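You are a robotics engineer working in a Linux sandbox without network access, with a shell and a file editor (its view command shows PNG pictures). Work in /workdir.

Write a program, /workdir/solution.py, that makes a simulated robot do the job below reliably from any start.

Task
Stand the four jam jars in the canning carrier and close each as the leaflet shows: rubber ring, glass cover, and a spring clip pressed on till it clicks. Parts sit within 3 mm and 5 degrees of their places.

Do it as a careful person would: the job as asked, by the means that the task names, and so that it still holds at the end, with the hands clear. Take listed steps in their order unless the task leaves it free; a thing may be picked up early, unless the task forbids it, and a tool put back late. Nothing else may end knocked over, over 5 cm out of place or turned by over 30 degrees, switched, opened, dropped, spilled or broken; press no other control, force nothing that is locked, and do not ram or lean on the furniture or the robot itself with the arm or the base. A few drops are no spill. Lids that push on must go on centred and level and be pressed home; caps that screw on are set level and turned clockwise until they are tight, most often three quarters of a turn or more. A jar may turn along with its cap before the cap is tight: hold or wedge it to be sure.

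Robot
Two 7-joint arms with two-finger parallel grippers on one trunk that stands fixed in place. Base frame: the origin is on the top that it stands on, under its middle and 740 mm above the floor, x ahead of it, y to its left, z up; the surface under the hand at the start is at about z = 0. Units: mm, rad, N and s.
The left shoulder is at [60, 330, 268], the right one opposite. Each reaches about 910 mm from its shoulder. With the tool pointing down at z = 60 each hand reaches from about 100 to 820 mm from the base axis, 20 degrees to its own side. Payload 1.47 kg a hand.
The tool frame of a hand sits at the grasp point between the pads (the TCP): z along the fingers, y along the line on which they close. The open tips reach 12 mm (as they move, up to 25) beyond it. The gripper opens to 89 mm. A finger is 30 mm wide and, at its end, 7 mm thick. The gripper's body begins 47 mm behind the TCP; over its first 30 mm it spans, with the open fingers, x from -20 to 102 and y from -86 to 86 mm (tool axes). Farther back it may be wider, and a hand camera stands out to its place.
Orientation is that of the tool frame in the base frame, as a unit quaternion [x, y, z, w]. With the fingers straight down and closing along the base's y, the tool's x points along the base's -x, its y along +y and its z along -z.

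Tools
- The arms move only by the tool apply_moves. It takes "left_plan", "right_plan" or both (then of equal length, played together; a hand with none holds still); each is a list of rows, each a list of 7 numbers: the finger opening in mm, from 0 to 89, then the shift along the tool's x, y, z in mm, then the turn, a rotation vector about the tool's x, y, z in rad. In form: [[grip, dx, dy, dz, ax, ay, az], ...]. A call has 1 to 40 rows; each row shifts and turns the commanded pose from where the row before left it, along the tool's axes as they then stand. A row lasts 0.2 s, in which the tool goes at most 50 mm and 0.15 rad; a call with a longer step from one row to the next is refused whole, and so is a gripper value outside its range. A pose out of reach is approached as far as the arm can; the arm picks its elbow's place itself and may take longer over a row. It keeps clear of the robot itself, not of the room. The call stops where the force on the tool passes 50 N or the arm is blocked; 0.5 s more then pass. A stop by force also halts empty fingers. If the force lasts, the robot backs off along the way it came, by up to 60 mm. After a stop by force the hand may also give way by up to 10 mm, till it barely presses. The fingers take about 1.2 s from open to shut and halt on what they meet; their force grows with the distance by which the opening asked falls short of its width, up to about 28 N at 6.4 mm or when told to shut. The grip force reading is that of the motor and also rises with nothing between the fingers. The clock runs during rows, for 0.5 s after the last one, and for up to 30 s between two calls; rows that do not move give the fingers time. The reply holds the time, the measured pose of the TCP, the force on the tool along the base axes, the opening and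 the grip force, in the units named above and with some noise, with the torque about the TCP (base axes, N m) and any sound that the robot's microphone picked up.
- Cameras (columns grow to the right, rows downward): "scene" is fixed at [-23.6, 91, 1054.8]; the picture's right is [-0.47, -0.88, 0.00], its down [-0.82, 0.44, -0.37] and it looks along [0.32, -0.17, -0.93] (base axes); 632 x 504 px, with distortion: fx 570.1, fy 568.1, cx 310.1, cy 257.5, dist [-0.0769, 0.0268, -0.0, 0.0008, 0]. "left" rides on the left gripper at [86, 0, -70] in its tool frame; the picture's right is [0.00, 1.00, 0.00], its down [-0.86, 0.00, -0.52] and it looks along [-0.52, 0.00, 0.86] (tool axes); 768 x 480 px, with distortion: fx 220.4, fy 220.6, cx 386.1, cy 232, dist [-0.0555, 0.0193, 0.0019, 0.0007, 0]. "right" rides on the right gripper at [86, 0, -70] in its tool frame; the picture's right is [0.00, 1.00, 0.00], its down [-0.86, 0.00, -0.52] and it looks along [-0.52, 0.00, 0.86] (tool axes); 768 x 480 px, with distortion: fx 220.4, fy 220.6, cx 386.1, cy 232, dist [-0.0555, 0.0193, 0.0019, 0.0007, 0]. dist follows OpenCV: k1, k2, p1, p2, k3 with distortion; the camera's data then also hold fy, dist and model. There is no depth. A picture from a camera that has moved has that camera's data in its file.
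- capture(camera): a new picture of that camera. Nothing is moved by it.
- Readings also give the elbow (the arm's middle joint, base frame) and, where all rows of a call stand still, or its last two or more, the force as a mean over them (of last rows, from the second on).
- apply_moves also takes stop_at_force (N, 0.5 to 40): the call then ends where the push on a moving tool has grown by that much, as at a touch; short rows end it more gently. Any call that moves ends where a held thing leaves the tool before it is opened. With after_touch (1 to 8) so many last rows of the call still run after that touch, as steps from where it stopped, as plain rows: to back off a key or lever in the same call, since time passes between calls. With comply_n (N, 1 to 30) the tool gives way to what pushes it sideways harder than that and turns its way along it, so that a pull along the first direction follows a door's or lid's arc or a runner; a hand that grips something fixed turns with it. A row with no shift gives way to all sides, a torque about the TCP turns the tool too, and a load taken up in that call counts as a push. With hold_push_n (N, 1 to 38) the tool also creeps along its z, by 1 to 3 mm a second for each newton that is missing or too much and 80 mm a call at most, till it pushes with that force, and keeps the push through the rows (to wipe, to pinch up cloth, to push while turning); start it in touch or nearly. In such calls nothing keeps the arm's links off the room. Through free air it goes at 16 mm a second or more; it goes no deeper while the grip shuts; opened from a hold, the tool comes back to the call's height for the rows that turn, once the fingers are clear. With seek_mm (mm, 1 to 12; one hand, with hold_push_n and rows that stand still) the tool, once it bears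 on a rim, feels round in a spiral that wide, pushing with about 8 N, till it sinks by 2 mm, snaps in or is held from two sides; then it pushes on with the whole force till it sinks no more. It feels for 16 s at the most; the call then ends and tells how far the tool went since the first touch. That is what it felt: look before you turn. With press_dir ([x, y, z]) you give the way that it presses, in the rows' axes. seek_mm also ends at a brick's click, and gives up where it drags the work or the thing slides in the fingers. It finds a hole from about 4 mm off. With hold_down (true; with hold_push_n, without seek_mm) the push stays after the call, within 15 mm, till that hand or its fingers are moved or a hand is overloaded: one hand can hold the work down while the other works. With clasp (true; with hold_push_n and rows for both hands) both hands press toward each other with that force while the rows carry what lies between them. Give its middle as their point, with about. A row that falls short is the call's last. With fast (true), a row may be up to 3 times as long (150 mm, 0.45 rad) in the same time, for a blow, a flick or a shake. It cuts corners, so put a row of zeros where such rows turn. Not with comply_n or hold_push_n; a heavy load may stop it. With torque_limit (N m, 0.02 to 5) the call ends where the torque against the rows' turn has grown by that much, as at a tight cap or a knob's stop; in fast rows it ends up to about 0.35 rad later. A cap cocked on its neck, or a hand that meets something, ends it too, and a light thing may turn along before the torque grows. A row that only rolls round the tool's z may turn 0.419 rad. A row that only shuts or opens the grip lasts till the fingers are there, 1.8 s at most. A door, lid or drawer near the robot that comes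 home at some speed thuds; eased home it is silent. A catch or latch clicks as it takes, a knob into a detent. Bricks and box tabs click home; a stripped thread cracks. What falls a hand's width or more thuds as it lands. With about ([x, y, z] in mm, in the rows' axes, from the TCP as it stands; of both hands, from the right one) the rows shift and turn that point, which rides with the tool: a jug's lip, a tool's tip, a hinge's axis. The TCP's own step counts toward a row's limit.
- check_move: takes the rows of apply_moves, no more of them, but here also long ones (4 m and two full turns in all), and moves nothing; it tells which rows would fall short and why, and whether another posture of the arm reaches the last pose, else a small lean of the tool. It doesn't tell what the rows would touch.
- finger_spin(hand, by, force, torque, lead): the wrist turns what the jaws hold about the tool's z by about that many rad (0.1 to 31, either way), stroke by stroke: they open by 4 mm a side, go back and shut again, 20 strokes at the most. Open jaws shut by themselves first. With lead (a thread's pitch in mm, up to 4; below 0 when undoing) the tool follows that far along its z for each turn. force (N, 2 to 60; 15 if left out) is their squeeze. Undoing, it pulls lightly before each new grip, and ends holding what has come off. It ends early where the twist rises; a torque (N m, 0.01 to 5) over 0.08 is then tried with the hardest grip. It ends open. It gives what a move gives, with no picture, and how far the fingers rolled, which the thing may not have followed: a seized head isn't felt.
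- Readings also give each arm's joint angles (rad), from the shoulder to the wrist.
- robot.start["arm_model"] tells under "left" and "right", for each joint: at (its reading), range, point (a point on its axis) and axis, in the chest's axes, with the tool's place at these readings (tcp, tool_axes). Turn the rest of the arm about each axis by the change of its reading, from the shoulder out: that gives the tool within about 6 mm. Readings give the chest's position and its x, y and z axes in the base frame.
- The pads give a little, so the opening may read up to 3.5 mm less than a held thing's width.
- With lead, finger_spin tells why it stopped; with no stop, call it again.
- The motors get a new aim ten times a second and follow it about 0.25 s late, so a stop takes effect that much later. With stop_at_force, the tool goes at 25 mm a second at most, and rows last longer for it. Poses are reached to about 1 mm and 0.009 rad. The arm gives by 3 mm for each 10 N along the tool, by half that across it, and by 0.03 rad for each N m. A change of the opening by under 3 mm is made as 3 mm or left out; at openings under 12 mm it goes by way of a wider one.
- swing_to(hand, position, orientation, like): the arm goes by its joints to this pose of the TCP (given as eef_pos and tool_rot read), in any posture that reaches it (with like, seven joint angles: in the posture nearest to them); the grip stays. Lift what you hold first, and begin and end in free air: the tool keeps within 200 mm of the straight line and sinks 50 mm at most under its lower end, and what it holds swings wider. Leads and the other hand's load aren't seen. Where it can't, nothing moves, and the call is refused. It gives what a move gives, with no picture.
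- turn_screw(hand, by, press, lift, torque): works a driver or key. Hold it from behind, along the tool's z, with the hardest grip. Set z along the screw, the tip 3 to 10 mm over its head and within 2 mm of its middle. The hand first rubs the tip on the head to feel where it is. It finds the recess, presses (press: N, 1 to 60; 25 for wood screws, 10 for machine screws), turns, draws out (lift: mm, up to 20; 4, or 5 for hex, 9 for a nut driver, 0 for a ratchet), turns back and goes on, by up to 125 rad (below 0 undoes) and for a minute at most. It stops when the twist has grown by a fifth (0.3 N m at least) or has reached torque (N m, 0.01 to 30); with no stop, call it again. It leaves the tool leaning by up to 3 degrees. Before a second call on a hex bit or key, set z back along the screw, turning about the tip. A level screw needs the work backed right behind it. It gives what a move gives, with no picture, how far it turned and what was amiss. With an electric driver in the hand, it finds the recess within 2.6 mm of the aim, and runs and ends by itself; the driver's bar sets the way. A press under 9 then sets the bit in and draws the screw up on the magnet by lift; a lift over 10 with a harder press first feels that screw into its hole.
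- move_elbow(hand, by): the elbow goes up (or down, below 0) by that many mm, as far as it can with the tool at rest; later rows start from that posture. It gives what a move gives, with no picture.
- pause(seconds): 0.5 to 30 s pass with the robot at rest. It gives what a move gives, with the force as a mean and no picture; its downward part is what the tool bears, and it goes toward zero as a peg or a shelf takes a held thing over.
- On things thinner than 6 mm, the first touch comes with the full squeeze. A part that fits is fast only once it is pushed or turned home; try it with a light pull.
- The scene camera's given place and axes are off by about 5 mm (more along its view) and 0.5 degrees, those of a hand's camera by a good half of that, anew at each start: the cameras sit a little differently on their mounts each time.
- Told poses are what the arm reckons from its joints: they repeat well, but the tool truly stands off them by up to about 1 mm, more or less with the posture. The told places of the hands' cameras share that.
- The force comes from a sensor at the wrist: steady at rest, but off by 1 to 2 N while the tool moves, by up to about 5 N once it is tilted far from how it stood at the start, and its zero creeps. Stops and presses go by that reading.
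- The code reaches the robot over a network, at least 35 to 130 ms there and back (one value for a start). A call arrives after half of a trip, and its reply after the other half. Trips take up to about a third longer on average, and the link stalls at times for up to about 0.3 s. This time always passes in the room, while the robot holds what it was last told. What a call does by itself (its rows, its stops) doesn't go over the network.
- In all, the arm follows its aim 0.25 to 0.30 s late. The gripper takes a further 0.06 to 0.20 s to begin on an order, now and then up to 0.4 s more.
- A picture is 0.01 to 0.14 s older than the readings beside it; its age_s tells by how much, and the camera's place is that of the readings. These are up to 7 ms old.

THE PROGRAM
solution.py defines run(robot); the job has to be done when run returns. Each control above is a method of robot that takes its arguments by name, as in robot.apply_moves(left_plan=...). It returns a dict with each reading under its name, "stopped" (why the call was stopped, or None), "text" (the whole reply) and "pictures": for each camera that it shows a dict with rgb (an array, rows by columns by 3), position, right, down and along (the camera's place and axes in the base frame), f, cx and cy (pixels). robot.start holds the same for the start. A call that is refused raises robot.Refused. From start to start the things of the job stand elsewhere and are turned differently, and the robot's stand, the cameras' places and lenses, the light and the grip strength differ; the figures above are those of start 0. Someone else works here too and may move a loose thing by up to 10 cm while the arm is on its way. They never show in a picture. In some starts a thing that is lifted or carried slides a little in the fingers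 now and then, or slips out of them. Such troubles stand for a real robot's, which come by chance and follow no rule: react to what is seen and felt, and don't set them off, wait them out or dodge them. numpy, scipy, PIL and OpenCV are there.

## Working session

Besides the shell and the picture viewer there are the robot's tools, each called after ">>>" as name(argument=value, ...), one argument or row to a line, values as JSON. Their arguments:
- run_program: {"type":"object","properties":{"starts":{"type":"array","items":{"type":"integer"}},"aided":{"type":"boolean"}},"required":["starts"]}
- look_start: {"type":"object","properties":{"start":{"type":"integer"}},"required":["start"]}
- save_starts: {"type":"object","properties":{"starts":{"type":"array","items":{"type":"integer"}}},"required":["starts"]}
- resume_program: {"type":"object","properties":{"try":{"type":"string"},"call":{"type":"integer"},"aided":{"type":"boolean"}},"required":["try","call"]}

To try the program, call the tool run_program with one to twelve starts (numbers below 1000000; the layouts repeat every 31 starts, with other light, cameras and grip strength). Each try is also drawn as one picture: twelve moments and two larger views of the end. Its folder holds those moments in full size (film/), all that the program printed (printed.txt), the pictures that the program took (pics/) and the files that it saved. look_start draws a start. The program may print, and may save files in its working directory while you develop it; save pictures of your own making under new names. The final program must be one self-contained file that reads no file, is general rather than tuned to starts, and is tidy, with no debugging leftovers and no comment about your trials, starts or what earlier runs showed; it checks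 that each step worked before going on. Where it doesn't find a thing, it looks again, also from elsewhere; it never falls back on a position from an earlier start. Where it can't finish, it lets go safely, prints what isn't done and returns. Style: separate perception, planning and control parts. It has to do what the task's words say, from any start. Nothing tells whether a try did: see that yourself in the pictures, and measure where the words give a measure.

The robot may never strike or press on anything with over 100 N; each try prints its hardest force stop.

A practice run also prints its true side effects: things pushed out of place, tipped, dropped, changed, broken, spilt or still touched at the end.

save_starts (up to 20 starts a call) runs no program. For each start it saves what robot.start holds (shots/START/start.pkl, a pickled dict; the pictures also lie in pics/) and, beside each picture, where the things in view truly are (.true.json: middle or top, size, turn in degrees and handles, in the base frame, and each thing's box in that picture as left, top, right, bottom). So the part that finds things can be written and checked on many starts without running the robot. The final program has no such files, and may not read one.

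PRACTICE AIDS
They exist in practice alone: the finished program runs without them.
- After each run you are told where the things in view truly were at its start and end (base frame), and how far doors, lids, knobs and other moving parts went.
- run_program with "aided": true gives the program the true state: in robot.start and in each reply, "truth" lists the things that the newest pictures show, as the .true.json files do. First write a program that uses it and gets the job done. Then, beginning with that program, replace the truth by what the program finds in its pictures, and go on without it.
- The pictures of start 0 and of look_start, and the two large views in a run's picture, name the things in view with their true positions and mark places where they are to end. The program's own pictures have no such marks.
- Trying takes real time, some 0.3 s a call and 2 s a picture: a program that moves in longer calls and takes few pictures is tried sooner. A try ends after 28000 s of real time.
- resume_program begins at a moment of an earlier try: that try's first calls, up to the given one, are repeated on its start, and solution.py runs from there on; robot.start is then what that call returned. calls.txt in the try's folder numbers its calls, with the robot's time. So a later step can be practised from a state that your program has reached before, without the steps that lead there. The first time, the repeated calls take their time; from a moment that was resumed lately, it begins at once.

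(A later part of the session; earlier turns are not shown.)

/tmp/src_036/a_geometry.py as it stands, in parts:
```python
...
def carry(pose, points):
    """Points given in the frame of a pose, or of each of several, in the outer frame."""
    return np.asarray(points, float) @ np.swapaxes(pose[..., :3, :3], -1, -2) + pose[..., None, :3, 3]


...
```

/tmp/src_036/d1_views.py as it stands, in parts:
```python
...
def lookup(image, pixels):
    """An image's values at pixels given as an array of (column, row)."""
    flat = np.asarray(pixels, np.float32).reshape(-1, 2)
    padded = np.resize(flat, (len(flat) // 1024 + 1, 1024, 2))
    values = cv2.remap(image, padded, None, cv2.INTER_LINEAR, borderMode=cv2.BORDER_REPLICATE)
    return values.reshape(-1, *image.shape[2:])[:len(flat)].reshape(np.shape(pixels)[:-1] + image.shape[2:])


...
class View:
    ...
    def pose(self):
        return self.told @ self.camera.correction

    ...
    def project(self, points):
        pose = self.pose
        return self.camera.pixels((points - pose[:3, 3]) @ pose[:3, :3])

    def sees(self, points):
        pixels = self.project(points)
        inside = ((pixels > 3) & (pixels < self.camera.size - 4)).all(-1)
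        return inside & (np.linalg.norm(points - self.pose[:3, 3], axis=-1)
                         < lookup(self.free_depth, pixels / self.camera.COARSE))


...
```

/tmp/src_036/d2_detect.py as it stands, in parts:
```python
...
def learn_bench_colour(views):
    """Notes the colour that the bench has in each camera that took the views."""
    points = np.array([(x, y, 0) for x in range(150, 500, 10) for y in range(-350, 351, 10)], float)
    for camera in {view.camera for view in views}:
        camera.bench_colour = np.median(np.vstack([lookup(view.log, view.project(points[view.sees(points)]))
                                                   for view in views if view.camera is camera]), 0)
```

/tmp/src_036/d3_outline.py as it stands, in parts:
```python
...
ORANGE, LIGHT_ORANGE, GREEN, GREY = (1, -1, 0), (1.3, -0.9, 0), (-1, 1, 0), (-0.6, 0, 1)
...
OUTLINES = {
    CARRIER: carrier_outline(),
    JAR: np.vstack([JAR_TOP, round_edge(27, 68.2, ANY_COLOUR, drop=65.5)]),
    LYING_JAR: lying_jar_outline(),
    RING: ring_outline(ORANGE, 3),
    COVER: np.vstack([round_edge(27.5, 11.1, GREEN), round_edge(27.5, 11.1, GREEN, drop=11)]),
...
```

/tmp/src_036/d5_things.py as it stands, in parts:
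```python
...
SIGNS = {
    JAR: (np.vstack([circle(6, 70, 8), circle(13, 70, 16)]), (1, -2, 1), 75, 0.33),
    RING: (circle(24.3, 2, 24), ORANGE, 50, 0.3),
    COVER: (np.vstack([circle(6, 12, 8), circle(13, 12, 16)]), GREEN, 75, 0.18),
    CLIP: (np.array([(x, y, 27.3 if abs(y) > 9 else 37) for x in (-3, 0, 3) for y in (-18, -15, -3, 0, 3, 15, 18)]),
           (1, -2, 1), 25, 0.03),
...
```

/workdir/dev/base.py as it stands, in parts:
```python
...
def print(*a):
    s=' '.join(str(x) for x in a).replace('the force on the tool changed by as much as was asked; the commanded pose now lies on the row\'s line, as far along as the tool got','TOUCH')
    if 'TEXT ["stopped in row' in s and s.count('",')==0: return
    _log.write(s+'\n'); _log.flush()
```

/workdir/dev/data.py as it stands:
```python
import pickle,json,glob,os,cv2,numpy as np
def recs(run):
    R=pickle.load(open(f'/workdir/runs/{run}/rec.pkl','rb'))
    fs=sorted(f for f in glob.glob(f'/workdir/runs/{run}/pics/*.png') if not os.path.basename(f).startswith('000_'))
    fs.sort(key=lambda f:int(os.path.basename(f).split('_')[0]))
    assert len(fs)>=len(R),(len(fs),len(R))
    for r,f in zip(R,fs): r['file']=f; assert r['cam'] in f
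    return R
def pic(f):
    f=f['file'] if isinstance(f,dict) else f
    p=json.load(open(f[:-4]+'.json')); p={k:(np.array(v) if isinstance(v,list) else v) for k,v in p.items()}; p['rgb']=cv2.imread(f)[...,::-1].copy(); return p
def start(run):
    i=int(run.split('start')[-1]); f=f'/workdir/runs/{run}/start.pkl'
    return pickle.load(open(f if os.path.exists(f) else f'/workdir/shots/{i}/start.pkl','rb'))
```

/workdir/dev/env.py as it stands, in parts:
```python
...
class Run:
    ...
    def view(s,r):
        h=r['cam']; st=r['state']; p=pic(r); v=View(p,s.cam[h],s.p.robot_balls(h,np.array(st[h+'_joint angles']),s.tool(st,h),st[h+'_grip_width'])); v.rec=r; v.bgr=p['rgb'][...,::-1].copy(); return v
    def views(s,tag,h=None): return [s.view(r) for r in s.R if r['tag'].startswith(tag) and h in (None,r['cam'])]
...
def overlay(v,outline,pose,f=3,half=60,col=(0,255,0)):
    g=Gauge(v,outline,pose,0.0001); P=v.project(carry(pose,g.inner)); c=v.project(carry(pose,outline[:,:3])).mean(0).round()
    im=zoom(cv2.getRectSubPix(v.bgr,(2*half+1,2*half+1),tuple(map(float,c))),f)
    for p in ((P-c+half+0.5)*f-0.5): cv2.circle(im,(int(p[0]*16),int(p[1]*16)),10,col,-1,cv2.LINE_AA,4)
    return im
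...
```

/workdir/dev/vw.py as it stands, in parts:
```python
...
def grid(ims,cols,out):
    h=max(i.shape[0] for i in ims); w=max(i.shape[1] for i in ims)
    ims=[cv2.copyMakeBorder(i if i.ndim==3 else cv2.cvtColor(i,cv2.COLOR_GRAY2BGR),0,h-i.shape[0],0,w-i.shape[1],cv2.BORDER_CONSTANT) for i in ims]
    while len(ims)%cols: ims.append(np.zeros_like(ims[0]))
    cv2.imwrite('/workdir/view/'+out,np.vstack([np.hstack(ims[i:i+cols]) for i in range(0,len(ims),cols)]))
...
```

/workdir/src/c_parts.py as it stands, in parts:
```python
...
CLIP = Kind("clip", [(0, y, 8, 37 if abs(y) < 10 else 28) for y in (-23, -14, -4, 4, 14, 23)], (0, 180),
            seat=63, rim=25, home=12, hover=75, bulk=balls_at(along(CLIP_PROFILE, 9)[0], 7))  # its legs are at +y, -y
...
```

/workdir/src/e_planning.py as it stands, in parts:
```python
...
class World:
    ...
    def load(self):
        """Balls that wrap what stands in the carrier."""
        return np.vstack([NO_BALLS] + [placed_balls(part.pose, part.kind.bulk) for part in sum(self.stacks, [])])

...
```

```bash
cd /workdir; for s in 302 303 305 307; do echo "== $s"; grep -n "DROP\|STRAY\|upper\|RESCUE\|TROUBLE\|Trace\|Error\|END\|NOMOVE" runs/040_start$s/log.txt | grep -v "dropped" | cut -c1-130; done
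```

```text
== 302
732:DROP leaf True ring [619.21, 94.42, 75.0] carrier [167.61, 156.43] 91.95
1089:TROUBLE a cover slipped out of the fingers
1497:DROP rack True clip [359.17, -107.95, 55.0] carrier [165.87, 155.83] 92.42
1601:STRAY clip 172 8 cpu 27.43 [92.46, 278.81, 22.8] lean 145.83 truth ([94.0, -84.0, 7.0], 90)
1602:RESCUE none cpu 13.65
2125:TROUBLE a clip slipped out of the fingers
2224:STRAY clip 260 8 cpu 21.34 [92.23, 278.32, 24.27] lean 146.32 truth ([124.0, 111.0, 82.0], 0)
2225:RESCUE none cpu 12.14
2371:TROUBLE a clip slipped out of the fingers
2467:STRAY clip 312 8 cpu 21.07 [93.16, 279.02, 23.8] lean 147.38 truth ([124.0, 111.0, 82.0], 0)
2468:RESCUE none cpu 9.69
2708:DROP rim True clip [197.94, 242.26, 108.0] carrier [166.2, 155.29] 92.34
2819:STRAY clip 382 8 cpu 18.08 [92.53, 279.4, 23.19] lean 146.76 truth ([235.0, 373.0, 7.0], 90)
2820:RESCUE none cpu 11.05
3115:NOMOVE []
3185:STRAY clip 442 8 cpu 21.11 [92.92, 279.81, 22.82] lean 146.19 truth ([210.0, 201.0, 82.0], 0)
3186:RESCUE none cpu 7.95
3286:NOMOVE []
3314:STRAY clip 472 8 cpu 20.83 [107.35, 286.1, 28.16] lean 123.21 truth ([210.0, 201.0, 82.0], 0)
3315:RESCUE none cpu 9.25
3344:   upper edge 0.1 [357.63, -104.72, 22.61]
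3345:STRAY clip 480 8 cpu 31.95 none
3374:STRAY clip 488 8 cpu 19.72 none
3403:   upper edge 0.24 [348.06, -116.12, 16.83]
3404:STRAY clip 496 8 cpu 30.73 [348.06, -116.12, 16.83] lean 94.97 truth ([211.0, 114.0, 82.0], 0)
3405:RESCUE left w 61 lean 10.16 cost 3.76 cpu 3.89
3618:DROP leaf True clip [635.48, 54.92, 75.0] carrier [168.11, 156.29] 92.03
3906:END cpu 910.31
== 303
1125:DROP rack True cover [312.51, -215.3, 55.0] carrier [222.82, 48.57] 92.31
1199:STRAY cover 122 8 cpu 18.61 none
1255:NOMOVE []
1323:STRAY cover 158 8 cpu 23.83 none
1379:NOMOVE []
1406:STRAY cover 182 8 cpu 26.84 [333.19, -208.64, 32.24] lean 86.61 truth ([333.0, -212.0, 12.0], 0)
1407:RESCUE right w 12 lean 3.77 cost 0.01 cpu 20.13
1492:STRAY cover 202 8 cpu 24.75 none
1548:NOMOVE []
1575:STRAY cover 226 8 cpu 24.63 [332.67, -211.77, 11.56] lean 179.72 truth ([333.0, -212.0, 12.0], 0)
1576:RESCUE right w 55 lean 0.28 cost 4.0 cpu 5.62
1779:TROUBLE a clip slipped out of the fingers
2098:DROP rim True clip [261.65, -33.86, 108.0] carrier [222.53, 49.56] 92.26
2643:DROP rim True clip [244.87, -55.36, 108.0] carrier [222.16, 49.15] 92.25
2717:NOMOVE [('clip', [246.0, -81.0])]
2759:NOMOVE [('clip', [246.0, -81.0])]
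2760:RESCUE right w 10.5 lean 0.0 cost 8.52 cpu 2.38
2999:END cpu 564.01
== 305
853:DROP rack True ring [370.79, -125.69, 55.0] carrier [253.32, 140.78] -32.9
1335:DROP rim True clip [166.01, 90.44, 108.0] carrier [252.52, 140.76] -32.88
1710:DROP rack True clip [327.71, -151.24, 55.0] carrier [252.81, 140.1] -33.01
1788:   upper edge 0.1 [264.6, 143.07, 19.12]
1789:STRAY clip 208 8 cpu 35.67 none
2269:DROP leaf True clip [613.93, -5.89, 75.0] carrier [253.58, 140.37] -33.01
2346:   upper edge 0.1 [264.6, 143.29, 19.34]
2347:STRAY clip 294 8 cpu 27.55 none
2704:NOMOVE []
2774:   upper edge 0.1 [264.54, 143.18, 19.44]
2775:STRAY clip 363 8 cpu 19.67 none
2931:NOMOVE []
2958:STRAY clip 402 8 cpu 15.47 none
2987:   upper edge 0.3 [304.57, -169.27, 18.34]
2988:STRAY clip 410 8 cpu 25.17 [304.57, -169.27, 18.34] lean 104.16 truth ([267.0, 81.0, 82.0], 0)
2989:RESCUE left w 61 lean 6.72 cost 2.04 cpu 4.0
3282:END cpu 664.92
== 307
968:DROP rack True cover [324.48, -182.08, 55.0] carrier [330.48, 41.14] 1.26
1060:STRAY cover 119 8 cpu 15.64 none
1143:TROUBLE a cover slipped out of the fingers
1233:STRAY cover 162 8 cpu 18.84 none
1354:NOMOVE []
1421:STRAY cover 205 8 cpu 24.1 none
1477:NOMOVE []
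1504:STRAY cover 229 8 cpu 27.32 none
1530:STRAY cover 237 8 cpu 29.25 [330.4, -172.3, 31.82] lean 97.51 truth ([332.0, -175.0, 12.0], 0)
1531:RESCUE right w 12 lean 7.63 cost 0.05 cpu 21.26
1616:STRAY cover 257 8 cpu 23.64 none
1672:NOMOVE []
1699:STRAY cover 281 8 cpu 27.35 [330.14, -176.26, 11.65] lean 0.27 truth ([332.0, -175.0, 12.0], 0)
1700:RESCUE right w 55 lean 0.27 cost 4.0 cpu 5.25
1976:DROP rim True clip [245.59, 98.04, 108.0] carrier [330.56, 39.49] 1.07
2808:DROP rack True clip [331.55, -219.73, 55.0] carrier [330.45, 40.11] 1.06
2910:   upper edge 0.15 [247.95, 46.96, 39.57]
2911:STRAY clip 440 8 cpu 27.06 none
3062:NOMOVE []
3133:   upper edge 0.13 [276.14, -12.84, 27.72]
3134:STRAY clip 491 8 cpu 22.52 none
3287:NOMOVE []
3319:   upper edge 0.58 [347.61, -220.54, 19.52]
3320:STRAY clip 530 8 cpu 29.33 [347.61, -220.54, 19.52] lean 91.78 truth ([348.0, -221.0, 19.0], 90)
3321:RESCUE left w 10.5 lean 19.05 cost 4.0 cpu 4.06
3337:TROUBLE a clip slipped out of the fingers
3516:TROUBLE a clip slipped out of the fingers
3720:END cpu 901.43
```

```bash
cd /workdir; cat > /tmp/t51.py <<'EOF'
exec(open('/workdir/dev/env.py').read())
X=Run('040_start304'); learn_bench_colour(X.views('survey')[:12])
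N=pickle.load(open('/workdir/runs/040_start304/notes.pkl','rb'))
C=[n for n in N if n['kind']=='CLIP' and n['nv']==3 and abs(n['guess'][2,3]-63)<1]
ims=[]
for n in C:
    V=[X.view(r) for r in X.R[n['rec']-2:n['rec']+1]]; pose=n['pose']
    spots,colour,pc,least=SIGNS[CLIP]; sp=carry(pose,spots)
    col=np.vstack([lookup(v.log,v.project(sp))[v.sees(sp)]-v.camera.bench_colour for v in V])
    print(n['rec'],pose[:2,3],round(n['score'],2),np.percentile(col@colour,[10,25,50]),np.percentile(col@GREEN,[50,75]))
    if n['score']>0.3 and len(ims)<6: ims+=[overlay(v,OUTLINES[CLIP],pose,3,70) for v in V]
grid(ims,3,'a.png')
EOF
python3 /tmp/t51.py
```

```text
266 [302.77 -83.8 ] 0.33 [0.1  0.27 0.5 ] [-0.14  0.05]
284 [302.84 -88.32] 0.33 [0.13 0.31 0.44] [-0.08  0.01]
302 [302.89 -86.21] 0.31 [0.13 0.32 0.41] [-0.06  0.02]
```

View /workdir/view/a.png

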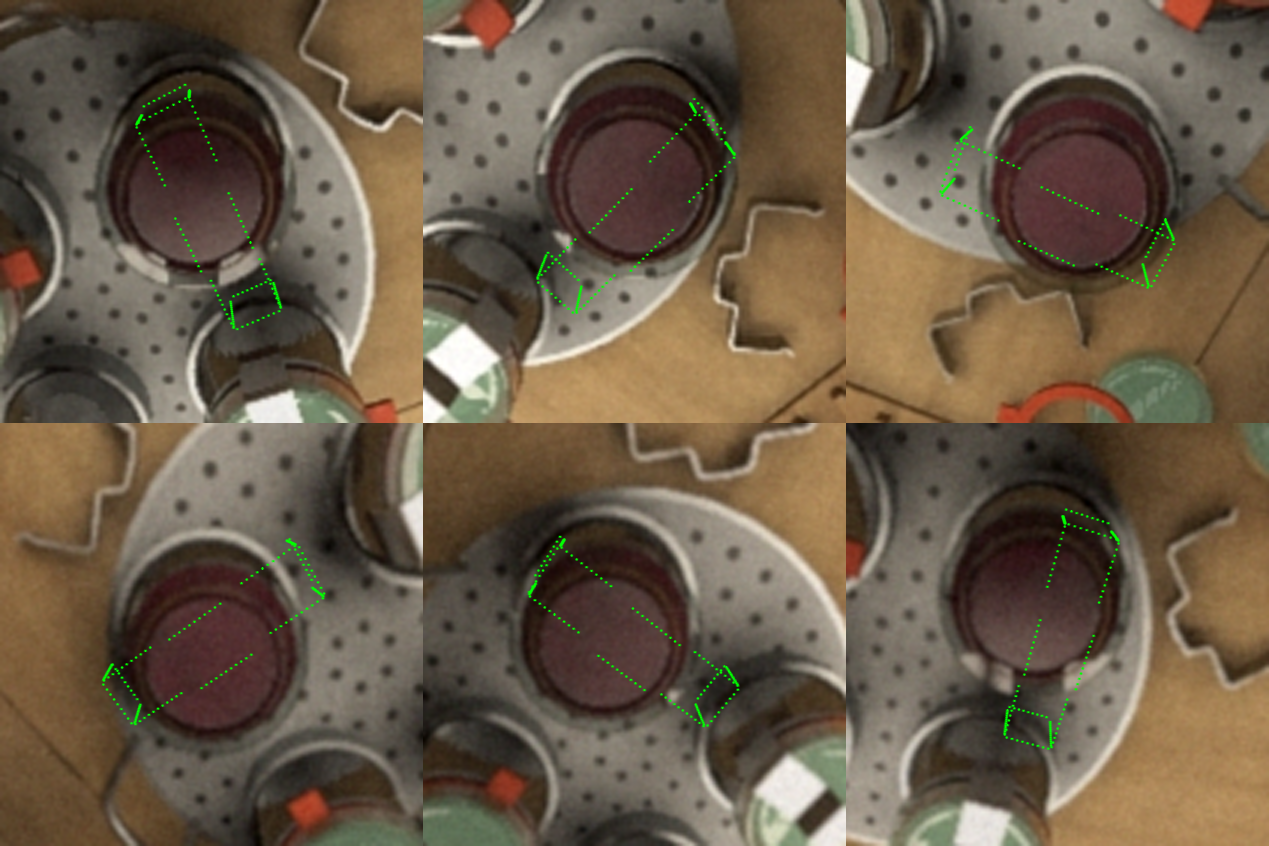

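```bash
cd /workdir; sed -n '2150,2180p' runs/040_start304/log.txt | grep -v "^      aim" | cut -c1-230; python3 - <<'EOF'
import pickle
R=pickle.load(open('/workdir/runs/040_start304/rec.pkl','rb'))
last=None
for i,r in enumerate(R[:270]):
    if i<200: continue
    T=sorted((t['name'][-5:],tuple(round(x) for x in t['centre'])) for t in r['truth'] or [] if t['name'][-5:] in('cover',' ring') and t['centre'][0]>280 and t['centre'][1]<-50)
    if T!=last: print(i,r['n'],r['cam'],[round(x) for x in r['state'][r['cam']+'_eef_pos']],T); last=T
EOF
```

```text
1176 apply r [157.9, 138.0, 128.6] F [-1.7, -0.2, -0.6] w 32.4 0.1 t 1525.1 2291   
1177 capture right work
    see  clip s 0.51 d [-1.2, -0.8, 0.0] [0.0, 0.2] err [-0.2, 0.5, -0.5] yaw -0
1178 apply r [157.6, 136.3, 68.2] F [-1.6, -0.1, -0.3] w 32.4 0.1 t 1528.5 2294   
1179 capture right work
    see  clip s 0.46 d [-0.6, 1.0, 0.0] [0.0, -0.8] err [-1.3, 0.5, -0.5] yaw -1
1180 apply r [157.0, 135.7, 53.8] F [-1.7, -0.2, -0.3] w 32.4 0.2 t 1530.0 2297   
1181 capture right work
    see  clip s 0.51 d [0.9, 0.4, 0.0] [0.0, 0.2] err [-1.2, 1.4, -0.5] yaw -1
1182 apply r [157.0, 135.7, 54.0] F [-1.7, -0.3, -0.3] w 21.2 27.6 t 1531.8 2299   
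GRASP True 21.2
1183 apply r [157.2, 136.8, 129.4] F [-1.4, -0.6, -0.7] w 21.2 27.8 t 1533.7 2301   
1184 capture right work
    hand clip s 0.5 d [0.5, -1.1, 0.5] [0.0, 0.0] err [0.5, 1.6, 0.6] yaw 0
    wide clip s 0.51 d [0.8, -1.1, 0.8] [0.0, 0.0] err [0.6, 1.8, 0.9] yaw 0
    tip  clip s 0.51 d [-0.9, -0.5, -0.4] [0.3, 0.0] err [-0.7, 0.8, -0.4] yaw 0
1185 swing r [308.8, -82.2, 191.1] F [-1.6, -0.2, -0.6] w 21.2 27.5 t 1536.1 2305 dq 0.01 q [0.771, -0.354, 0.012, 2.505, 0.003, 0.997, -0.695]  
1186 apply r [308.7, -81.6, 191.6] F [-1.7, -0.1, -0.5] w 21.2 27.8 t 1537.1 2306   
1187 swing r [227.5, -135.9, 160.8] F [-1.7, 0.1, -0.5] w 21.2 28.3 t 1538.3 2308 dq 0.01 q [0.846, -0.705, 0.014, 2.84, 0.01, 1.009, -0.627]  
1188 apply r [227.9, -135.5, 160.8] F [-1.6, 0.1, -0.5] w 21.2 27.9 t 1539.3 2309   
DROP rim True clip [228.95, -133.31, 108.0] carrier [268.74, -34.44] -5.28
1189 apply r [228.0, -135.6, 160.7] F [-1.7, -0.1, -0.5] w 38.2 0.0 t 1540.7 2310   thud
1190 capture right work
LANDED [('g clip', [306, -153, 7], 40, 90), ('g clip', [314, 4, 82], -5, 0), ('g clip', [231, 11, 82], -5, 0)]
TROUBLE a clip slipped out (dropped)
1191 apply r [228.0, -135.8, 160.7] F [-1.8, 0.0, -0.6] w 38.2 0.1 t 1541.8 2312   
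1192 apply r [228.0, -135.8, 160.6] F [-1.7, 0.0, -0.6] w 38.2 0.0 t 1542.7 2312   
200 974 left [475, -30, 54] [(' ring', (351, -189, 11)), ('cover', (380, -165, 6))]
```

```bash
cd /workdir; python3 - <<'EOF'
import pickle
R=pickle.load(open('/workdir/runs/040_start304/rec.pkl','rb'))
last=None
for i,r in enumerate(R[:205]):
    if i<100: continue
    T=sorted((t['name'][-5:],tuple(round(x) for x in t['centre'])) for t in r['truth'] or [] if t['name'][-5:] in('cover',' ring') and t['centre'][0]>280 and t['centre'][1]<-50)
    if T!=last: print(i,r['n'],r['cam'],[round(x) for x in r['state'][r['cam']+'_eef_pos']],T); last=T
EOF
grep -n "MOVE\|DROP\|TROUBLE\|STOCK\|PLACED\|PRESS" runs/040_start304/log.txt | sed -n 18,60p | cut -c1-200
```

```text
100 521 left [485, -67, 40] [(' ring', (308, -88, 75)), ('cover', (485, -68, 6))]
102 526 left [485, -68, 85] [(' ring', (308, -88, 75)), ('cover', (485, -68, 65))]
103 529 left [315, 3, 161] [(' ring', (308, -88, 75))]
165 770 left [308, -82, 160] [(' ring', (308, -88, 75)), ('cover', (307, -81, 141))]
166 772 left [311, -84, 119] [(' ring', (308, -88, 75)), ('cover', (310, -83, 100))]
167 783 left [310, -83, 160] [(' ring', (308, -88, 75)), ('cover', (310, -83, 82))]
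180 869 right [368, -464, 91] [(' ring', (351, -189, 11)), ('cover', (380, -165, 6))]
750:MOVE right ring [375.0, -254.0, 15.0] -> seat [224.0, -75.0, 73.0] tilt 0 w 10 cost 2.52 cpu 0.28
844:PLACED ring [-0.25, 0.75] -0.44
845:MOVE left ring [169.0, -129.0, 0.0] -> seat [307.0, -81.0, 73.0] tilt 0 w 10 cost 12.12 cpu 0.07
944:PLACED ring [-0.85, -0.45] 0.44
945:MOVE left cover [484.0, -67.0, 0.0] -> seat [316.0, 3.0, 76.0] tilt 0 w 55 cost 1.04 cpu 0.26
1005:PLACED cover [-1.8, -1.0] 0.0
1006:MOVE left cover [514.0, 39.0, 0.0] -> seat [223.0, -74.0, 76.0] tilt 0 w 55 cost 1.43 cpu 0.27
1032:DROP rim True cover [191.39, -86.86, 108.0] carrier [270.08, -34.57] -5.34
1036:TROUBLE a cover slipped out (dropped)
1124:STOCK True [('cover', 540, 303, 0, 0), ('cover', 350, 462, 0, 0), ('cover', 161, -108, 0, 0), ('clip', 554, -355, 0, 115), ('clip', 363, -455, 0, 124), ('clip', 211, -427, 0, -60), ('clip', 199, 
1125:MOVE left cover [540.0, 303.0, 0.0] -> seat [222.0, -74.0, 76.0] tilt 0 w 55 cost 1.43 cpu 0.48
1187:PLACED cover [-1.05, -1.0] 0.0
1188:MOVE left cover [350.0, 462.0, 0.0] -> seat [229.0, 11.0, 76.0] tilt 0 w 55 cost 1.61 cpu 0.35
1252:PLACED cover [-0.85, -1.8] 0.0
1253:MOVE left cover [161.0, -108.0, 0.0] -> seat [308.0, -82.0, 76.0] tilt 0 w 55 cost 3.23 cpu 0.21
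1260:TROUBLE a cover lies upside down
1264:MOVE left coverU [163.0, -108.0, 0.0] -> spot [445.0, 90.0, 0.0] tilt 0 w 55 cost 9.94 cpu 12.13
1313:MOVE left coverU [447.0, 89.0, 0.0] -> spot [385.0, 420.0, 0.0] tilt 65 w 55 cost 6.33 cpu 2.33
1364:MOVE left cover [377.0, 420.0, 0.0] -> seat [308.0, -82.0, 76.0] tilt 0 w 55 cost 1.67 cpu 0.09
1425:PLACED cover [-0.4, -0.5] 0.0
1426:MOVE right clip [546.0, -339.0, 0.0] -> spot [475.0, -30.0, 0.0] tilt 55 w 61 cost 4.45 cpu 5.33
1475:MOVE left clip [474.0, -29.0, 0.0] -> seat [224.0, -75.0, 63.0] tilt 0 w 21.6 cost 1.56 cpu 0.1
1576:PRESS True max 22.1
1580:MOVE right clip [353.0, -440.0, 0.0] -> spot [475.0, -30.0, 0.0] tilt 55 w 61 cost 5.32 cpu 6.05
1630:MOVE left clip [475.0, -29.0, 0.0] -> seat [231.0, 11.0, 63.0] tilt 0 w 21.6 cost 1.59 cpu 0.08
1723:PRESS True max 14.0
1727:MOVE right clip [185.0, -525.0, 0.0] -> spot [475.0, -30.0, 0.0] tilt 55 w 61 cost 6.8 cpu 5.51
1776:MOVE left clip [475.0, -28.0, 0.0] -> seat [309.0, -82.0, 63.0] tilt 0 w 21.6 cost 1.61 cpu 0.08
1806:DROP leaf True clip [594.82, -118.86, 75.0] carrier [269.05, -34.97] -5.32
1810:TROUBLE a clip slipped out (dropped)
1855:STOCK True [('clip', 558, -81, 0, 152), ('clip', 211, -427, 0, -59)] carrier [269.05, -34.97] -5.32 leaflet [591.8, -58.72]
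1856:MOVE right clip [220.0, -442.0, 0.0] -> spot [520.0, -375.0, 0.0] tilt 15 w 61 cost 7.23 cpu 39.06
1903:MOVE right clip [520.0, -373.0, 0.0] -> spot [160.0, 135.0, 0.0] tilt 55 w 61 cost 3.01 cpu 3.62
1950:MOVE right clip [158.0, 138.0, 0.0] -> seat [316.0, 2.0, 63.0] tilt 0 w 21.6 cost 0.27 cpu 0.09
2042:PRESS True max 13.9
2046:MOVE right clip [542.0, -73.0, 0.0] -> spot [520.0, -375.0, 0.0] tilt 15 w 61 cost 8.65 cpu 33.92
2101:MOVE right clip [522.0, -374.0, 0.0] -> spot [160.0, 135.0, 0.0] tilt 55 w 61 cost 3.0 cpu 3.41
2147:MOVE right clip [158.0, 138.0, 0.0] -> seat [309.0, -82.0, 63.0] tilt 0 w 21.6 cost 0.31 cpu 0.06
2173:DROP rim True clip [228.95, -133.31, 108.0] carrier [268.74, -34.44] -5.28
2177:TROUBLE a clip slipped out (dropped)
2246:STOCK True [('clipS', 303, -84, 63, 90)] carrier [268.76, -34.79] -5.2 leaflet [591.8, -58.72]
2247:MOVE left clip [303.0, -84.0, 63.0] -> seat [309.0, -82.0, 63.0] tilt 0 w 21.6 cost 1.35 cpu 0.03
2260:TROUBLE the fingers missed a clip
```

```bash
cd /workdir; sed -n '1400,1585p' runs/040_start304/log.txt | grep -v "^      aim\|^    \(see\|hand\|wide\|tip\)" | cut -c1-210; python3 - <<'EOF'
import pickle
R=pickle.load(open('/workdir/runs/040_start304/rec.pkl','rb'))
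for i,r in enumerate(R[:182]):
    if i<167: continue
    T=sorted((t['name'][-5:],tuple(round(x) for x in t['centre'])) for t in r['truth'] or [] if t['name'][-5:] in('cover',' ring') and t['centre'][0]>280 and t['centre'][1]<-50)
    print(i,r['n'],r['cam'],[round(x) for x in r['state'][r['cam']+'_eef_pos']],T)
EOF
```

```text
773 apply l [310.5, -83.4, 113.5] F [-0.1, 0.9, -0.1] w 54.4 27.7 t 955.1 1325   
774 apply l [310.7, -83.5, 108.2] F [-0.3, 1.1, -0.1] w 54.4 27.6 t 956.0 1326   
775 apply l [310.6, -83.5, 107.0] F [-0.3, 1.1, -0.1] w 54.4 27.9 t 956.8 1327   
776 apply l [310.5, -83.4, 105.7] F [-0.2, 0.9, -0.4] w 54.4 27.5 t 957.6 1328   
777 apply l [310.4, -83.5, 104.3] F [0.0, 1.1, -0.1] w 54.4 28.3 t 958.4 1329   
778 apply l [310.5, -83.4, 102.8] F [-0.1, 1.0, -0.3] w 54.4 28.1 t 959.2 1330   
779 apply l [310.5, -83.4, 101.1] F [-0.4, 1.0, -0.1] w 54.4 27.9 t 960.0 1331   
780 apply l [310.5, -83.5, 100.9] F [-0.6, 1.6, 2.8] w 54.4 27.5 t 960.8 1334   
HIGH cover -0.9
781 apply l [310.5, -83.6, 99.3] F [-0.1, 0.8, 0.1] w 72.4 0.0 t 962.2 1337   
782 apply l [310.5, -83.4, 159.6] F [-0.1, 1.0, 0.2] w 72.4 0.0 t 963.9 1338   
783 capture left work
PLACED cover [-0.4, -0.5] 0.0
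MOVE right clip [546.0, -339.0, 0.0] -> spot [475.0, -30.0, 0.0] tilt 55 w 61 cost 4.45 cpu 5.33
784 swing l [186.0, 150.1, 589.9] F [-0.4, 1.2, -0.1] w 72.4 0.1 t 971.7 1353 dq 0.09 q [0.867, -0.415, 0.045, 1.288, 0.023, 2.265, 0.923]  
785 apply l [186.1, 149.8, 590.0] F [-0.1, 1.1, 0.3] w 72.4 0.1 t 972.7 1354   
786 apply r [186.1, -150.0, 590.2] F [-0.9, 0.3, -1.1] w 76.0 0.0 t 974.1 1355   
787 swing r [450.7, -138.2, 384.2] F [-1.2, 1.1, -1.1] w 76.0 0.1 t 976.9 1357 dq 0.01 q [0.251, 0.202, 0.028, 1.346, 0.305, 1.977, -0.803]  
788 swing r [558.0, -365.8, 90.2] F [-2.0, 2.1, -1.7] w 76.0 0.1 t 979.7 1359 dq 0.02 q [-0.379, 0.817, 0.017, 1.41, 0.6, 1.686, -2.545]  
789 apply r [558.4, -365.4, 90.9] F [-2.1, 2.2, -1.6] w 76.0 0.1 t 980.7 1360   
790 capture right work
791 apply r [559.4, -364.4, 43.8] F [-2.1, 2.2, -1.6] w 76.0 0.0 t 983.6 1363   
792 capture right work
793 apply r [559.5, -364.7, 25.5] F [-2.1, 2.1, -1.5] w 76.0 0.1 t 985.3 1366   
794 capture right work
795 apply r [559.6, -364.7, 25.5] F [-2.1, 2.0, -1.0] w 61.6 28.1 t 986.9 1368   
GRASP True 61.6
796 apply r [559.5, -365.2, 89.9] F [-2.2, 1.9, -1.6] w 61.6 27.7 t 988.5 1370   
797 capture right work
798 swing r [559.5, -365.9, 240.9] F [-2.4, 1.7, -1.6] w 61.6 27.5 t 990.3 1375 dq 0.04 q [-0.438, 0.641, 0.08, 1.281, 0.609, 1.93, -2.356]  
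799 swing r [539.2, -186.9, 152.3] F [-1.3, 1.4, -1.3] w 61.6 28.0 t 992.2 1378 dq 0.02 q [0.15, 0.745, 0.033, 1.22, 0.216, 1.827, -1.328]  
800 swing r [484.1, -14.2, 104.2] F [-0.4, 0.5, -1.4] w 61.6 28.2 t 994.2 1380 dq 0.01 q [0.742, 0.843, -0.021, 1.166, -0.173, 1.712, -0.297]  
801 apply r [484.1, -13.8, 104.4] F [-0.4, 0.6, -1.3] w 61.6 27.8 t 995.3 1382   
802 capture right work
803 apply r [483.4, -15.3, 33.1] F [-0.7, 0.6, -1.4] w 61.6 28.3 t 999.3 1388   
804 apply r [483.7, -15.5, 32.1] F [-0.6, 0.7, -1.3] w 61.6 27.7 t 1000.1 1389   
805 apply r [483.5, -15.4, 30.9] F [-0.6, 0.8, -1.4] w 61.6 27.8 t 1000.9 1391   
806 apply r [483.6, -15.3, 29.8] F [-0.5, 0.8, -1.3] w 61.6 27.6 t 1001.7 1391   
807 apply r [483.6, -15.3, 29.6] F [-0.9, 0.0, 2.5] w 61.6 27.4 t 1002.5 1392   
HIGH clip 2.16
808 apply r [483.5, -15.3, 29.5] F [-0.6, 0.7, -1.4] w 76.3 0.0 t 1004.4 1394   
809 apply r [483.4, -15.3, 103.1] F [-0.5, 0.6, -1.3] w 76.3 0.1 t 1006.2 1395   
810 capture right work
MOVE left clip [474.0, -29.0, 0.0] -> seat [224.0, -75.0, 63.0] tilt 0 w 21.6 cost 1.56 cpu 0.1
811 swing r [373.4, -12.8, 406.3] F [-0.9, 0.6, -1.0] w 76.3 0.0 t 1008.3 1398 dq 0.02 q [0.864, 0.215, -0.028, 1.229, -0.08, 1.99, 0.325]  
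812 swing r [187.0, -149.6, 589.9] F [-1.1, 0.5, -1.1] w 76.3 0.1 t 1010.6 1400 dq 0.05 q [0.908, -0.407, 0.024, 1.281, 0.012, 2.271, 0.937]  
813 apply r [185.8, -150.0, 590.0] F [-1.2, 0.5, -1.1] w 76.3 0.1 t 1012.4 1401   
814 apply l [186.1, 149.8, 589.9] F [-0.1, 1.0, 0.2] w 32.4 0.1 t 1014.2 1402   
815 swing l [474.3, -29.9, 128.3] F [-0.4, 1.0, 0.1] w 32.4 0.1 t 1017.7 1404 dq 0.02 q [0.7, 0.365, 0.016, 1.864, -0.003, 0.909, -1.377]  
816 apply l [474.3, -29.9, 128.8] F [-0.3, 1.0, 0.2] w 32.4 0.0 t 1018.7 1405   
817 capture left work
818 apply l [474.8, -31.0, 68.5] F [-0.4, 1.3, 0.5] w 32.4 0.1 t 1022.1 1409   
819 capture left work
820 apply l [475.0, -31.1, 54.3] F [-0.2, 1.0, 0.4] w 32.4 0.1 t 1023.6 1411   
821 capture left work
822 apply l [474.8, -31.0, 53.9] F [-0.1, 1.0, 0.2] w 20.5 28.1 t 1025.4 1414   
GRASP True 20.5
823 apply l [475.0, -30.8, 129.2] F [-0.4, 1.2, -0.4] w 20.5 27.7 t 1027.2 1416   
824 capture left work
825 swing l [224.1, -74.7, 191.1] F [-0.2, 1.1, 0.1] w 20.5 27.8 t 1029.7 1421 dq 0.23 q [0.951, -0.068, 0.23, 2.227, 0.021, 0.981, -0.496]  
826 apply l [223.9, -74.7, 191.0] F [-0.2, 1.0, 0.0] w 20.5 27.9 t 1030.7 1422   
827 capture left work
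828 apply l [223.5, -75.4, 155.5] F [-0.2, 1.0, 0.2] w 20.5 27.8 t 1033.6 1429   
829 capture left work
830 apply l [221.8, -75.6, 149.9] F [-0.1, 1.0, 0.2] w 20.5 27.4 t 1035.4 1435   
831 apply l [222.1, -75.1, 145.5] F [-0.3, 1.2, 0.3] w 20.5 28.0 t 1036.2 1436   
832 apply l [222.0, -75.1, 143.3] F [-0.3, 1.0, 0.2] w 20.5 27.7 t 1037.0 1437   
833 apply l [221.8, -75.0, 142.2] F [-0.3, 1.1, 0.2] w 20.5 27.5 t 1037.8 1438   
834 apply l [222.0, -74.7, 140.9] F [-0.3, 1.0, 0.2] w 20.5 27.8 t 1038.6 1438   
835 apply l [222.2, -75.2, 139.1] F [0.3, 1.0, 0.4] w 20.5 28.0 t 1039.5 1439   
836 apply l [222.1, -75.0, 138.0] F [0.4, 0.9, 0.5] w 20.5 28.2 t 1040.3 1442   
837 apply l [222.2, -75.0, 135.9] F [-0.1, 0.9, 0.1] w 20.5 27.6 t 1041.1 1443   
838 apply l [222.2, -75.2, 134.7] F [-0.2, 1.2, 0.1] w 20.5 28.0 t 1041.9 1444   
839 apply l [222.2, -75.1, 133.3] F [-0.1, 1.0, 0.0] w 20.5 27.7 t 1042.7 1445   
840 apply l [222.0, -75.0, 131.3] F [0.1, 1.0, -0.4] w 20.5 27.3 t 1043.5 1446   
841 apply l [222.0, -74.7, 130.1] F [-0.1, 1.1, 0.1] w 20.5 27.6 t 1044.3 1447   
842 apply l [221.8, -74.7, 128.8] F [-0.1, 1.1, 0.1] w 20.5 28.4 t 1045.1 1448   
843 apply l [221.9, -74.6, 127.5] F [-0.1, 1.1, 0.0] w 20.5 27.8 t 1045.9 1449   
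844 apply l [221.9, -74.9, 125.4] F [-0.2, 1.1, 0.1] w 20.5 28.0 t 1046.7 1451   
845 apply l [222.1, -74.9, 124.1] F [-0.1, 1.1, 0.1] w 20.5 27.7 t 1047.5 1452   
846 apply l [221.7, -74.8, 123.1] F [-0.3, 1.0, 0.2] w 20.5 27.8 t 1048.4 1452   
847 apply l [222.0, -75.0, 121.0] F [-0.2, 1.0, 0.1] w 20.5 27.8 t 1049.2 1454   
848 apply l [222.0, -75.1, 119.9] F [-0.1, 1.1, 0.1] w 20.5 27.6 t 1050.0 1456   
849 apply l [222.1, -75.1, 119.1] F [0.0, 1.3, 2.0] w 20.5 27.9 t 1050.8 1458   
850 apply l [222.1, -75.1, 119.0] F [0.2, 1.1, 2.7] w 20.5 27.9 t 1051.6 1461   
851 apply l [222.2, -75.2, 118.8] F [0.0, 2.0, 5.0] w 20.5 28.0 t 1052.4 1463   
HIGH clip 1.87
852 apply l [222.5, -75.6, 118.7] F [-0.7, 3.8, 9.3] w 20.2 28.0 t 1053.2 1466   
853 apply l [222.5, -75.3, 118.7] F [-0.2, 2.2, 9.8] w 20.2 28.1 t 1054.0 1468   
854 apply l [222.4, -75.5, 118.7] F [0.4, 3.9, 13.7] w 20.2 28.0 t 1054.9 1470   
855 apply l [222.4, -75.4, 118.6] F [-0.7, 3.8, 16.8] w 20.2 28.0 t 1055.7 1472   
856 apply l [222.2, -75.5, 118.3] F [0.1, 4.5, 20.0] w 20.2 28.0 t 1056.5 1475   
857 apply l [222.2, -74.9, 117.3] F [-0.3, 4.0, 22.1] w 20.5 27.8 t 1057.3 1477   snap
858 apply l [221.6, -74.8, 117.7] F [0.2, 1.0, 1.0] w 20.2 28.4 t 1058.9 1481   
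859 apply l [221.7, -74.8, 117.7] F [-0.4, 0.8, 0.4] w 20.2 27.8 t 1059.9 1483   
PRESS True max 22.1
860 apply l [221.7, -74.8, 117.7] F [-0.3, 1.2, 0.2] w 32.0 0.0 t 1061.3 1485   
861 apply l [221.9, -74.8, 192.9] F [-0.2, 1.1, 0.0] w 32.0 0.0 t 1063.1 1486   
MOVE right clip [353.0, -440.0, 0.0] -> spot [475.0, -30.0, 0.0] tilt 55 w 61 cost 5.32 cpu 6.05
862 swing l [308.7, -33.5, 383.6] F [-0.4, 1.3, 0.3] w 32.0 0.1 t 1071.2 1512 dq 0.11 q [0.773, -0.115, 0.19, 1.719, 0.005, 1.534, 0.307]  
863 swing l [185.7, 150.4, 590.3] F [-0.2, 1.3, 0.1] w 32.0 0.1 t 1072.9 1514 dq 0.06 q [0.904, -0.417, 0.028, 1.29, 0.012, 2.264, 0.934]  
864 apply l [186.4, 149.5, 590.3] F [-0.2, 1.3, 0.1] w 32.0 0.1 t 1073.9 1514   
865 apply r [185.9, -150.0, 589.9] F [-1.1, 0.1, -1.0] w 76.3 0.0 t 1075.3 1516   
866 swing r [421.7, -234.9, 358.0] F [-1.5, 1.0, -1.4] w 76.3 0.1 t 1078.3 1519 dq 0.15 q [0.279, 0.051, -0.127, 1.595, 0.152, 1.962, -0.991]  
167 783 left [310, -83, 160] [(' ring', (308, -88, 75)), ('cover', (310, -83, 82))]
168 790 right [558, -365, 91] [(' ring', (308, -88, 75)), ('cover', (310, -83, 82))]
169 792 right [559, -364, 44] [(' ring', (308, -88, 75)), ('cover', (310, -83, 82))]
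170 794 right [560, -365, 26] [(' ring', (308, -88, 75)), ('cover', (310, -83, 82))]
171 797 right [560, -365, 90] [(' ring', (308, -88, 75)), ('cover', (310, -83, 82))]
172 802 right [484, -14, 104] [(' ring', (308, -88, 75)), ('cover', (310, -83, 82))]
173 810 right [483, -15, 103] [(' ring', (308, -88, 75)), ('cover', (310, -83, 82))]
174 817 left [474, -30, 129] [(' ring', (308, -88, 75)), ('cover', (310, -83, 82))]
175 819 left [475, -31, 68] [(' ring', (308, -88, 75)), ('cover', (310, -83, 82))]
176 821 left [475, -31, 54] [(' ring', (308, -88, 75)), ('cover', (310, -83, 82))]
177 824 left [475, -31, 129] [(' ring', (308, -88, 75)), ('cover', (310, -83, 82))]
178 827 left [224, -75, 191] [(' ring', (308, -88, 75)), ('cover', (310, -83, 82))]
179 829 left [224, -75, 156] [(' ring', (308, -88, 75)), ('cover', (310, -83, 82))]
180 869 right [368, -464, 91] [(' ring', (351, -189, 11)), ('cover', (380, -165, 6))]
181 871 right [370, -465, 45] [(' ring', (351, -189, 11)), ('cover', (380, -165, 6))]
```

```bash
cd /workdir; sed -n '1585,1592p' runs/040_start304/log.txt | cut -c1-200; grep -n "thud" runs/040_start304/log.txt | cut -c1-160; cat dev/jolts.py | head -30; ls runs/040_start304/film; cat > /tmp/t52.py <<'EOF'
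import pickle,glob,numpy as np,os
# jumps of things while no hand is near them, in all aided runs
for f in sorted(glob.glob('/workdir/runs/0[2-4]*/rec.pkl')):
    R=pickle.load(open(f,'rb')); seen={}
    for i,r in enumerate(R):
        T=r['truth'] or []
        cov=[t for t in T if 'cover' in t['name']]; jars=[t for t in T if 'jam' in t['name'] and t['centre'][2]==43]
        if len(cov)==4:
            n=sum(abs(t['centre'][2]-82)<2 for t in cov)
            if n<seen.get('n',0): print(f.split('/')[-2],'covers',seen['n'],'->',n,'calls',seen['call'],r['n'],[t['centre'] for t in cov if abs(t['centre'][2]-82)>=2][:2])
            seen['n']=n; seen['call']=r['n']
EOF
python3 /tmp/t52.py
```

```text
866 swing r [421.7, -234.9, 358.0] F [-1.5, 1.0, -1.4] w 76.3 0.1 t 1078.3 1519 dq 0.15 q [0.279, 0.051, -0.127, 1.595, 0.152, 1.962, -0.991]  
867 swing r [368.1, -464.5, 90.9] F [-2.1, 2.0, -1.6] w 76.3 0.1 t 1081.2 1520 dq 0.00 q [-0.641, 0.508, 0.019, 1.911, 0.279, 1.648, -2.904]  
868 apply r [368.4, -464.3, 91.1] F [-2.0, 1.9, -1.7] w 76.3 0.0 t 1082.3 1521   
869 capture right work
    see  clip s 0.54 d [-0.2, -0.2, 0.0] [0.0, -0.7] err [0.1, 0.4, -0.0] yaw 0 tilt 90
870 apply r [369.8, -464.7, 44.7] F [-2.1, 2.1, -1.8] w 76.3 0.1 t 1085.3 1525   
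      aim [0.6, -0.0, 0.5] 0.24
871 capture right work
2174:1189 apply r [228.0, -135.6, 160.7] F [-1.7, -0.1, -0.5] w 38.2 0.0 t 1540.7 2310   thud
"jolts PAT : changes of seated parts between captures during the clip step"
import sys,glob,pickle,re,numpy as np
for d in sorted(glob.glob('/workdir/runs/'+sys.argv[1])):
    try: R=pickle.load(open(d+'/rec.pkl','rb'))
    except Exception: continue
    presses=[]; last=None; first_clip=None
    for l in open(d+'/log.txt'):
        m=re.match(r'(\d+) (apply|swing) . \[([^\]]*)\]',l)
        if m: last=int(m[1]),np.array(eval(m[3]))
        if l.startswith('PRESS'): presses.append((last[0],last[1][:2],l.split()[1],float(l.split()[3])))
        if l.startswith('MOVE') and ' clip' in l and first_clip is None and last and 'ring' in seenk: first_clip=last[0]
        if l.startswith('MOVE'): seenk=globals().get('seenk','')+l.split()[2] if last and last[0]>5 else ''
    seenk=''
    known=[]; out=[]
    for r in R:
        for t in r['truth'] or []:
            c=np.array(t['centre']); k=t['name'][-4:]
            if k in('ring','over') and 73<c[2]<84 and not t['tilt']:
                for e in known:
                    if e[0]==k and np.linalg.norm(e[1]-c)<12:
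                        da=(t['yaw']-e[2]+90)%180-90
                        P=[p for p in presses if e[3]<p[0]<r['n']]
                        if abs(da)>=3 and presses and r['n']>presses[0][0]-60: out.append(f"{k} {e[3]}-{r['n']} da {da:.0f} "+' '.join(f"P(d{np.linalg.norm(p[1]-c[:2]):.0f},F{p[3]:.0f})" for p in P))
                        e[1:]=c,t['yaw'],r['n']; break
                else: known.append([k,c,t['yaw'],r['n']])
    print(d.split('/')[-1],len(presses),out)
00_0s.png
01_46s.png
02_156s.png
03_248s.png
04_471s.png
05_730s.png
06_999s.png
07_1230s.png
08_1700s.png
09_2131s.png
10_2781s.png
11_2968s.png
024_start101 covers 4 -> 3 calls 575 578 [[332.0, 89.0, 142.0]]
024_start116 covers 4 -> 3 calls 535 538 [[123.0, 194.0, 142.0]]
025_start107 covers 4 -> 3 calls 613 616 [[275.0, -184.0, 142.0]]
025_start111 covers 2 -> 1 calls 471 474 [[383.0, 307.0, 6.0], [548.0, -151.0, 6.0]]
026_start122 covers 4 -> 3 calls 535 538 [[176.0, 98.0, 142.0]]
027_start153 covers 4 -> 3 calls 575 608 [[210.0, 50.0, 11.0]]
040_start304 covers 4 -> 3 calls 829 869 [[380.0, -165.0, 6.0]]
040_start304 covers 4 -> 3 calls 1827 1847 [[451.0, 85.0, 6.0]]
```

```bash
cd /workdir; grep -n "def column_balls" -A16 src/b_body.py; sed -n 75,105p src/d1_views.py; sed -n '2440,2640p' runs/040_start300/log.txt | grep -v "^      aim\|^    \(see\|hand\|wide\|tip\)\|capture" | awk '/STOCK|RESCUE|GRASP|TROUBLE|NOMOVE|MOVE/{print; p=/RESCUE/?14:0; next} p>0{print; p--}' | cut -c1-200
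```

```text
106:    def column_balls(self):
107-        """Balls that fill the column under the shoulder."""
108-        x, y, top = self.shoulder
109-        return np.array([[x, y, z, 54] for z in np.arange(20, top - 40, 20)] + [[x, y, 0, 66], [x, y, top, 62]])
110-
111-    def keep_out(self):
112-        """Balls round the column that the robot lets no hand into."""
113-        x, y, top = self.shoulder
114-        return np.array([[x, y, z, np.interp(z, (60, 120, 240, top), (83, 73, 72, 66))]
115-                         for z in np.arange(20, top, 15)])
        view = copy.copy(self)
        view.free_depth = np.minimum(self.free_depth, self._depth_of(balls))
        return view

    def covered_by(self, balls):
        """The pixels in which these balls would show."""
        return cv2.resize(self._depth_of(balls), tuple(self.camera.size), interpolation=cv2.INTER_NEAREST) < 1e4

    def silhouette(self, points):
        """For each pixel, how much of it the convex body with these corners would fill."""
        corners = cv2.convexHull(np.int32(np.round(16 * self.project(points))))
        return cv2.fillConvexPoly(np.zeros(self.brightness.shape, np.uint8), corners, 255, cv2.LINE_AA, 4) / 255

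    @property
    def pose(self):
        return self.told @ self.camera.correction

    @property
    def tool(self):
        return self.told @ inv(self.camera.mount)

    def project(self, points):
        pose = self.pose
        return self.camera.pixels((points - pose[:3, 3]) @ pose[:3, :3])

    def sees(self, points):
        pixels = self.project(points)
        inside = ((pixels > 3) & (pixels < self.camera.size - 4)).all(-1)
        return inside & (np.linalg.norm(points - self.pose[:3, 3], axis=-1)
                         < lookup(self.free_depth, pixels / self.camera.COARSE))

NOMOVE [('clip', [148.0, 34.0])]
STOCK True [('clip', 147, 34, 0, -112)] carrier [270.91, -3.34] -18.54 leaflet [608.48, -64.91]
NOMOVE [('clip', [147.0, 34.0])]
RESCUE left w 10.5 lean 0.0 cost 7.1 cpu 2.26
1447 apply l [359.6, 59.8, 330.0] F [0.7, 0.4, 0.0] w 20.4 0.1 t 1973.2 2895   
1448 swing l [151.7, 46.7, 163.0] F [0.8, 0.5, -0.1] w 20.4 0.0 t 1978.0 2898 dq 0.01 q [1.264, -0.525, -0.005, 2.723, -0.003, 0.941, -2.269]  
1449 apply l [151.9, 46.7, 163.1] F [0.7, 0.5, -0.1] w 20.4 0.1 t 1979.0 2899   
1450 apply l [152.8, 46.5, 198.8] F [0.8, 0.4, -0.3] w 20.4 0.1 t 1981.1 2900   
1451 apply l [152.5, 46.6, 66.3] F [1.4, 0.2, -0.3] w 20.4 0.0 t 1987.1 2904   
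1452 apply l [152.7, 46.4, 31.0] F [0.8, 0.5, 0.2] w 20.4 0.0 t 1989.1 2905   
1453 apply l [152.6, 46.5, 30.9] F [0.7, 0.4, 0.2] w 11.5 28.0 t 1990.6 2906   
GRASP True 11.5
STOCK True [('clip', 149, 29, 0, -126)] carrier [270.91, -3.34] -18.54 leaflet [608.48, -64.91]
NOMOVE [('clip', [149.0, 29.0])]
RESCUE right w 3 lean 0.0 cost 9.49 cpu 2.45
1499 apply r [360.2, -60.0, 330.3] F [0.4, -0.4, 0.6] w 16.1 0.1 t 2065.9 3022   
1500 swing r [119.0, 37.7, 162.4] F [0.3, 0.1, 0.9] w 16.1 0.0 t 2067.6 3024 dq 0.04 q [1.37, -0.237, 0.042, 2.491, 0.01, 0.892, 0.457]  
1501 apply r [119.6, 37.5, 162.7] F [0.4, 0.1, 0.8] w 16.1 0.1 t 2068.6 3024   
1502 apply r [119.7, 38.2, 198.1] F [0.7, -0.1, 0.6] w 16.1 0.1 t 2070.7 3026   
1503 apply r [119.1, 37.6, 65.2] F [0.6, -0.3, 1.0] w 16.1 0.1 t 2076.7 3030   
1504 apply r [118.9, 37.6, 30.6] F [0.5, -0.3, 0.8] w 16.1 0.0 t 2078.9 3032   
1505 apply r [118.9, 37.8, 31.1] F [-0.1, 0.1, 2.5] w 3.1 24.1 t 2080.4 3036   
GRASP True 3.1
TROUBLE a clip slipped out of the fingers
STOCK True [('clip', 145, 23, 0, -125)] carrier [270.91, -3.34] -18.54 leaflet [608.48, -64.91]
NOMOVE [('clip', [145.0, 23.0])]
TROUBLE no clip was found that can be brought to its place
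```

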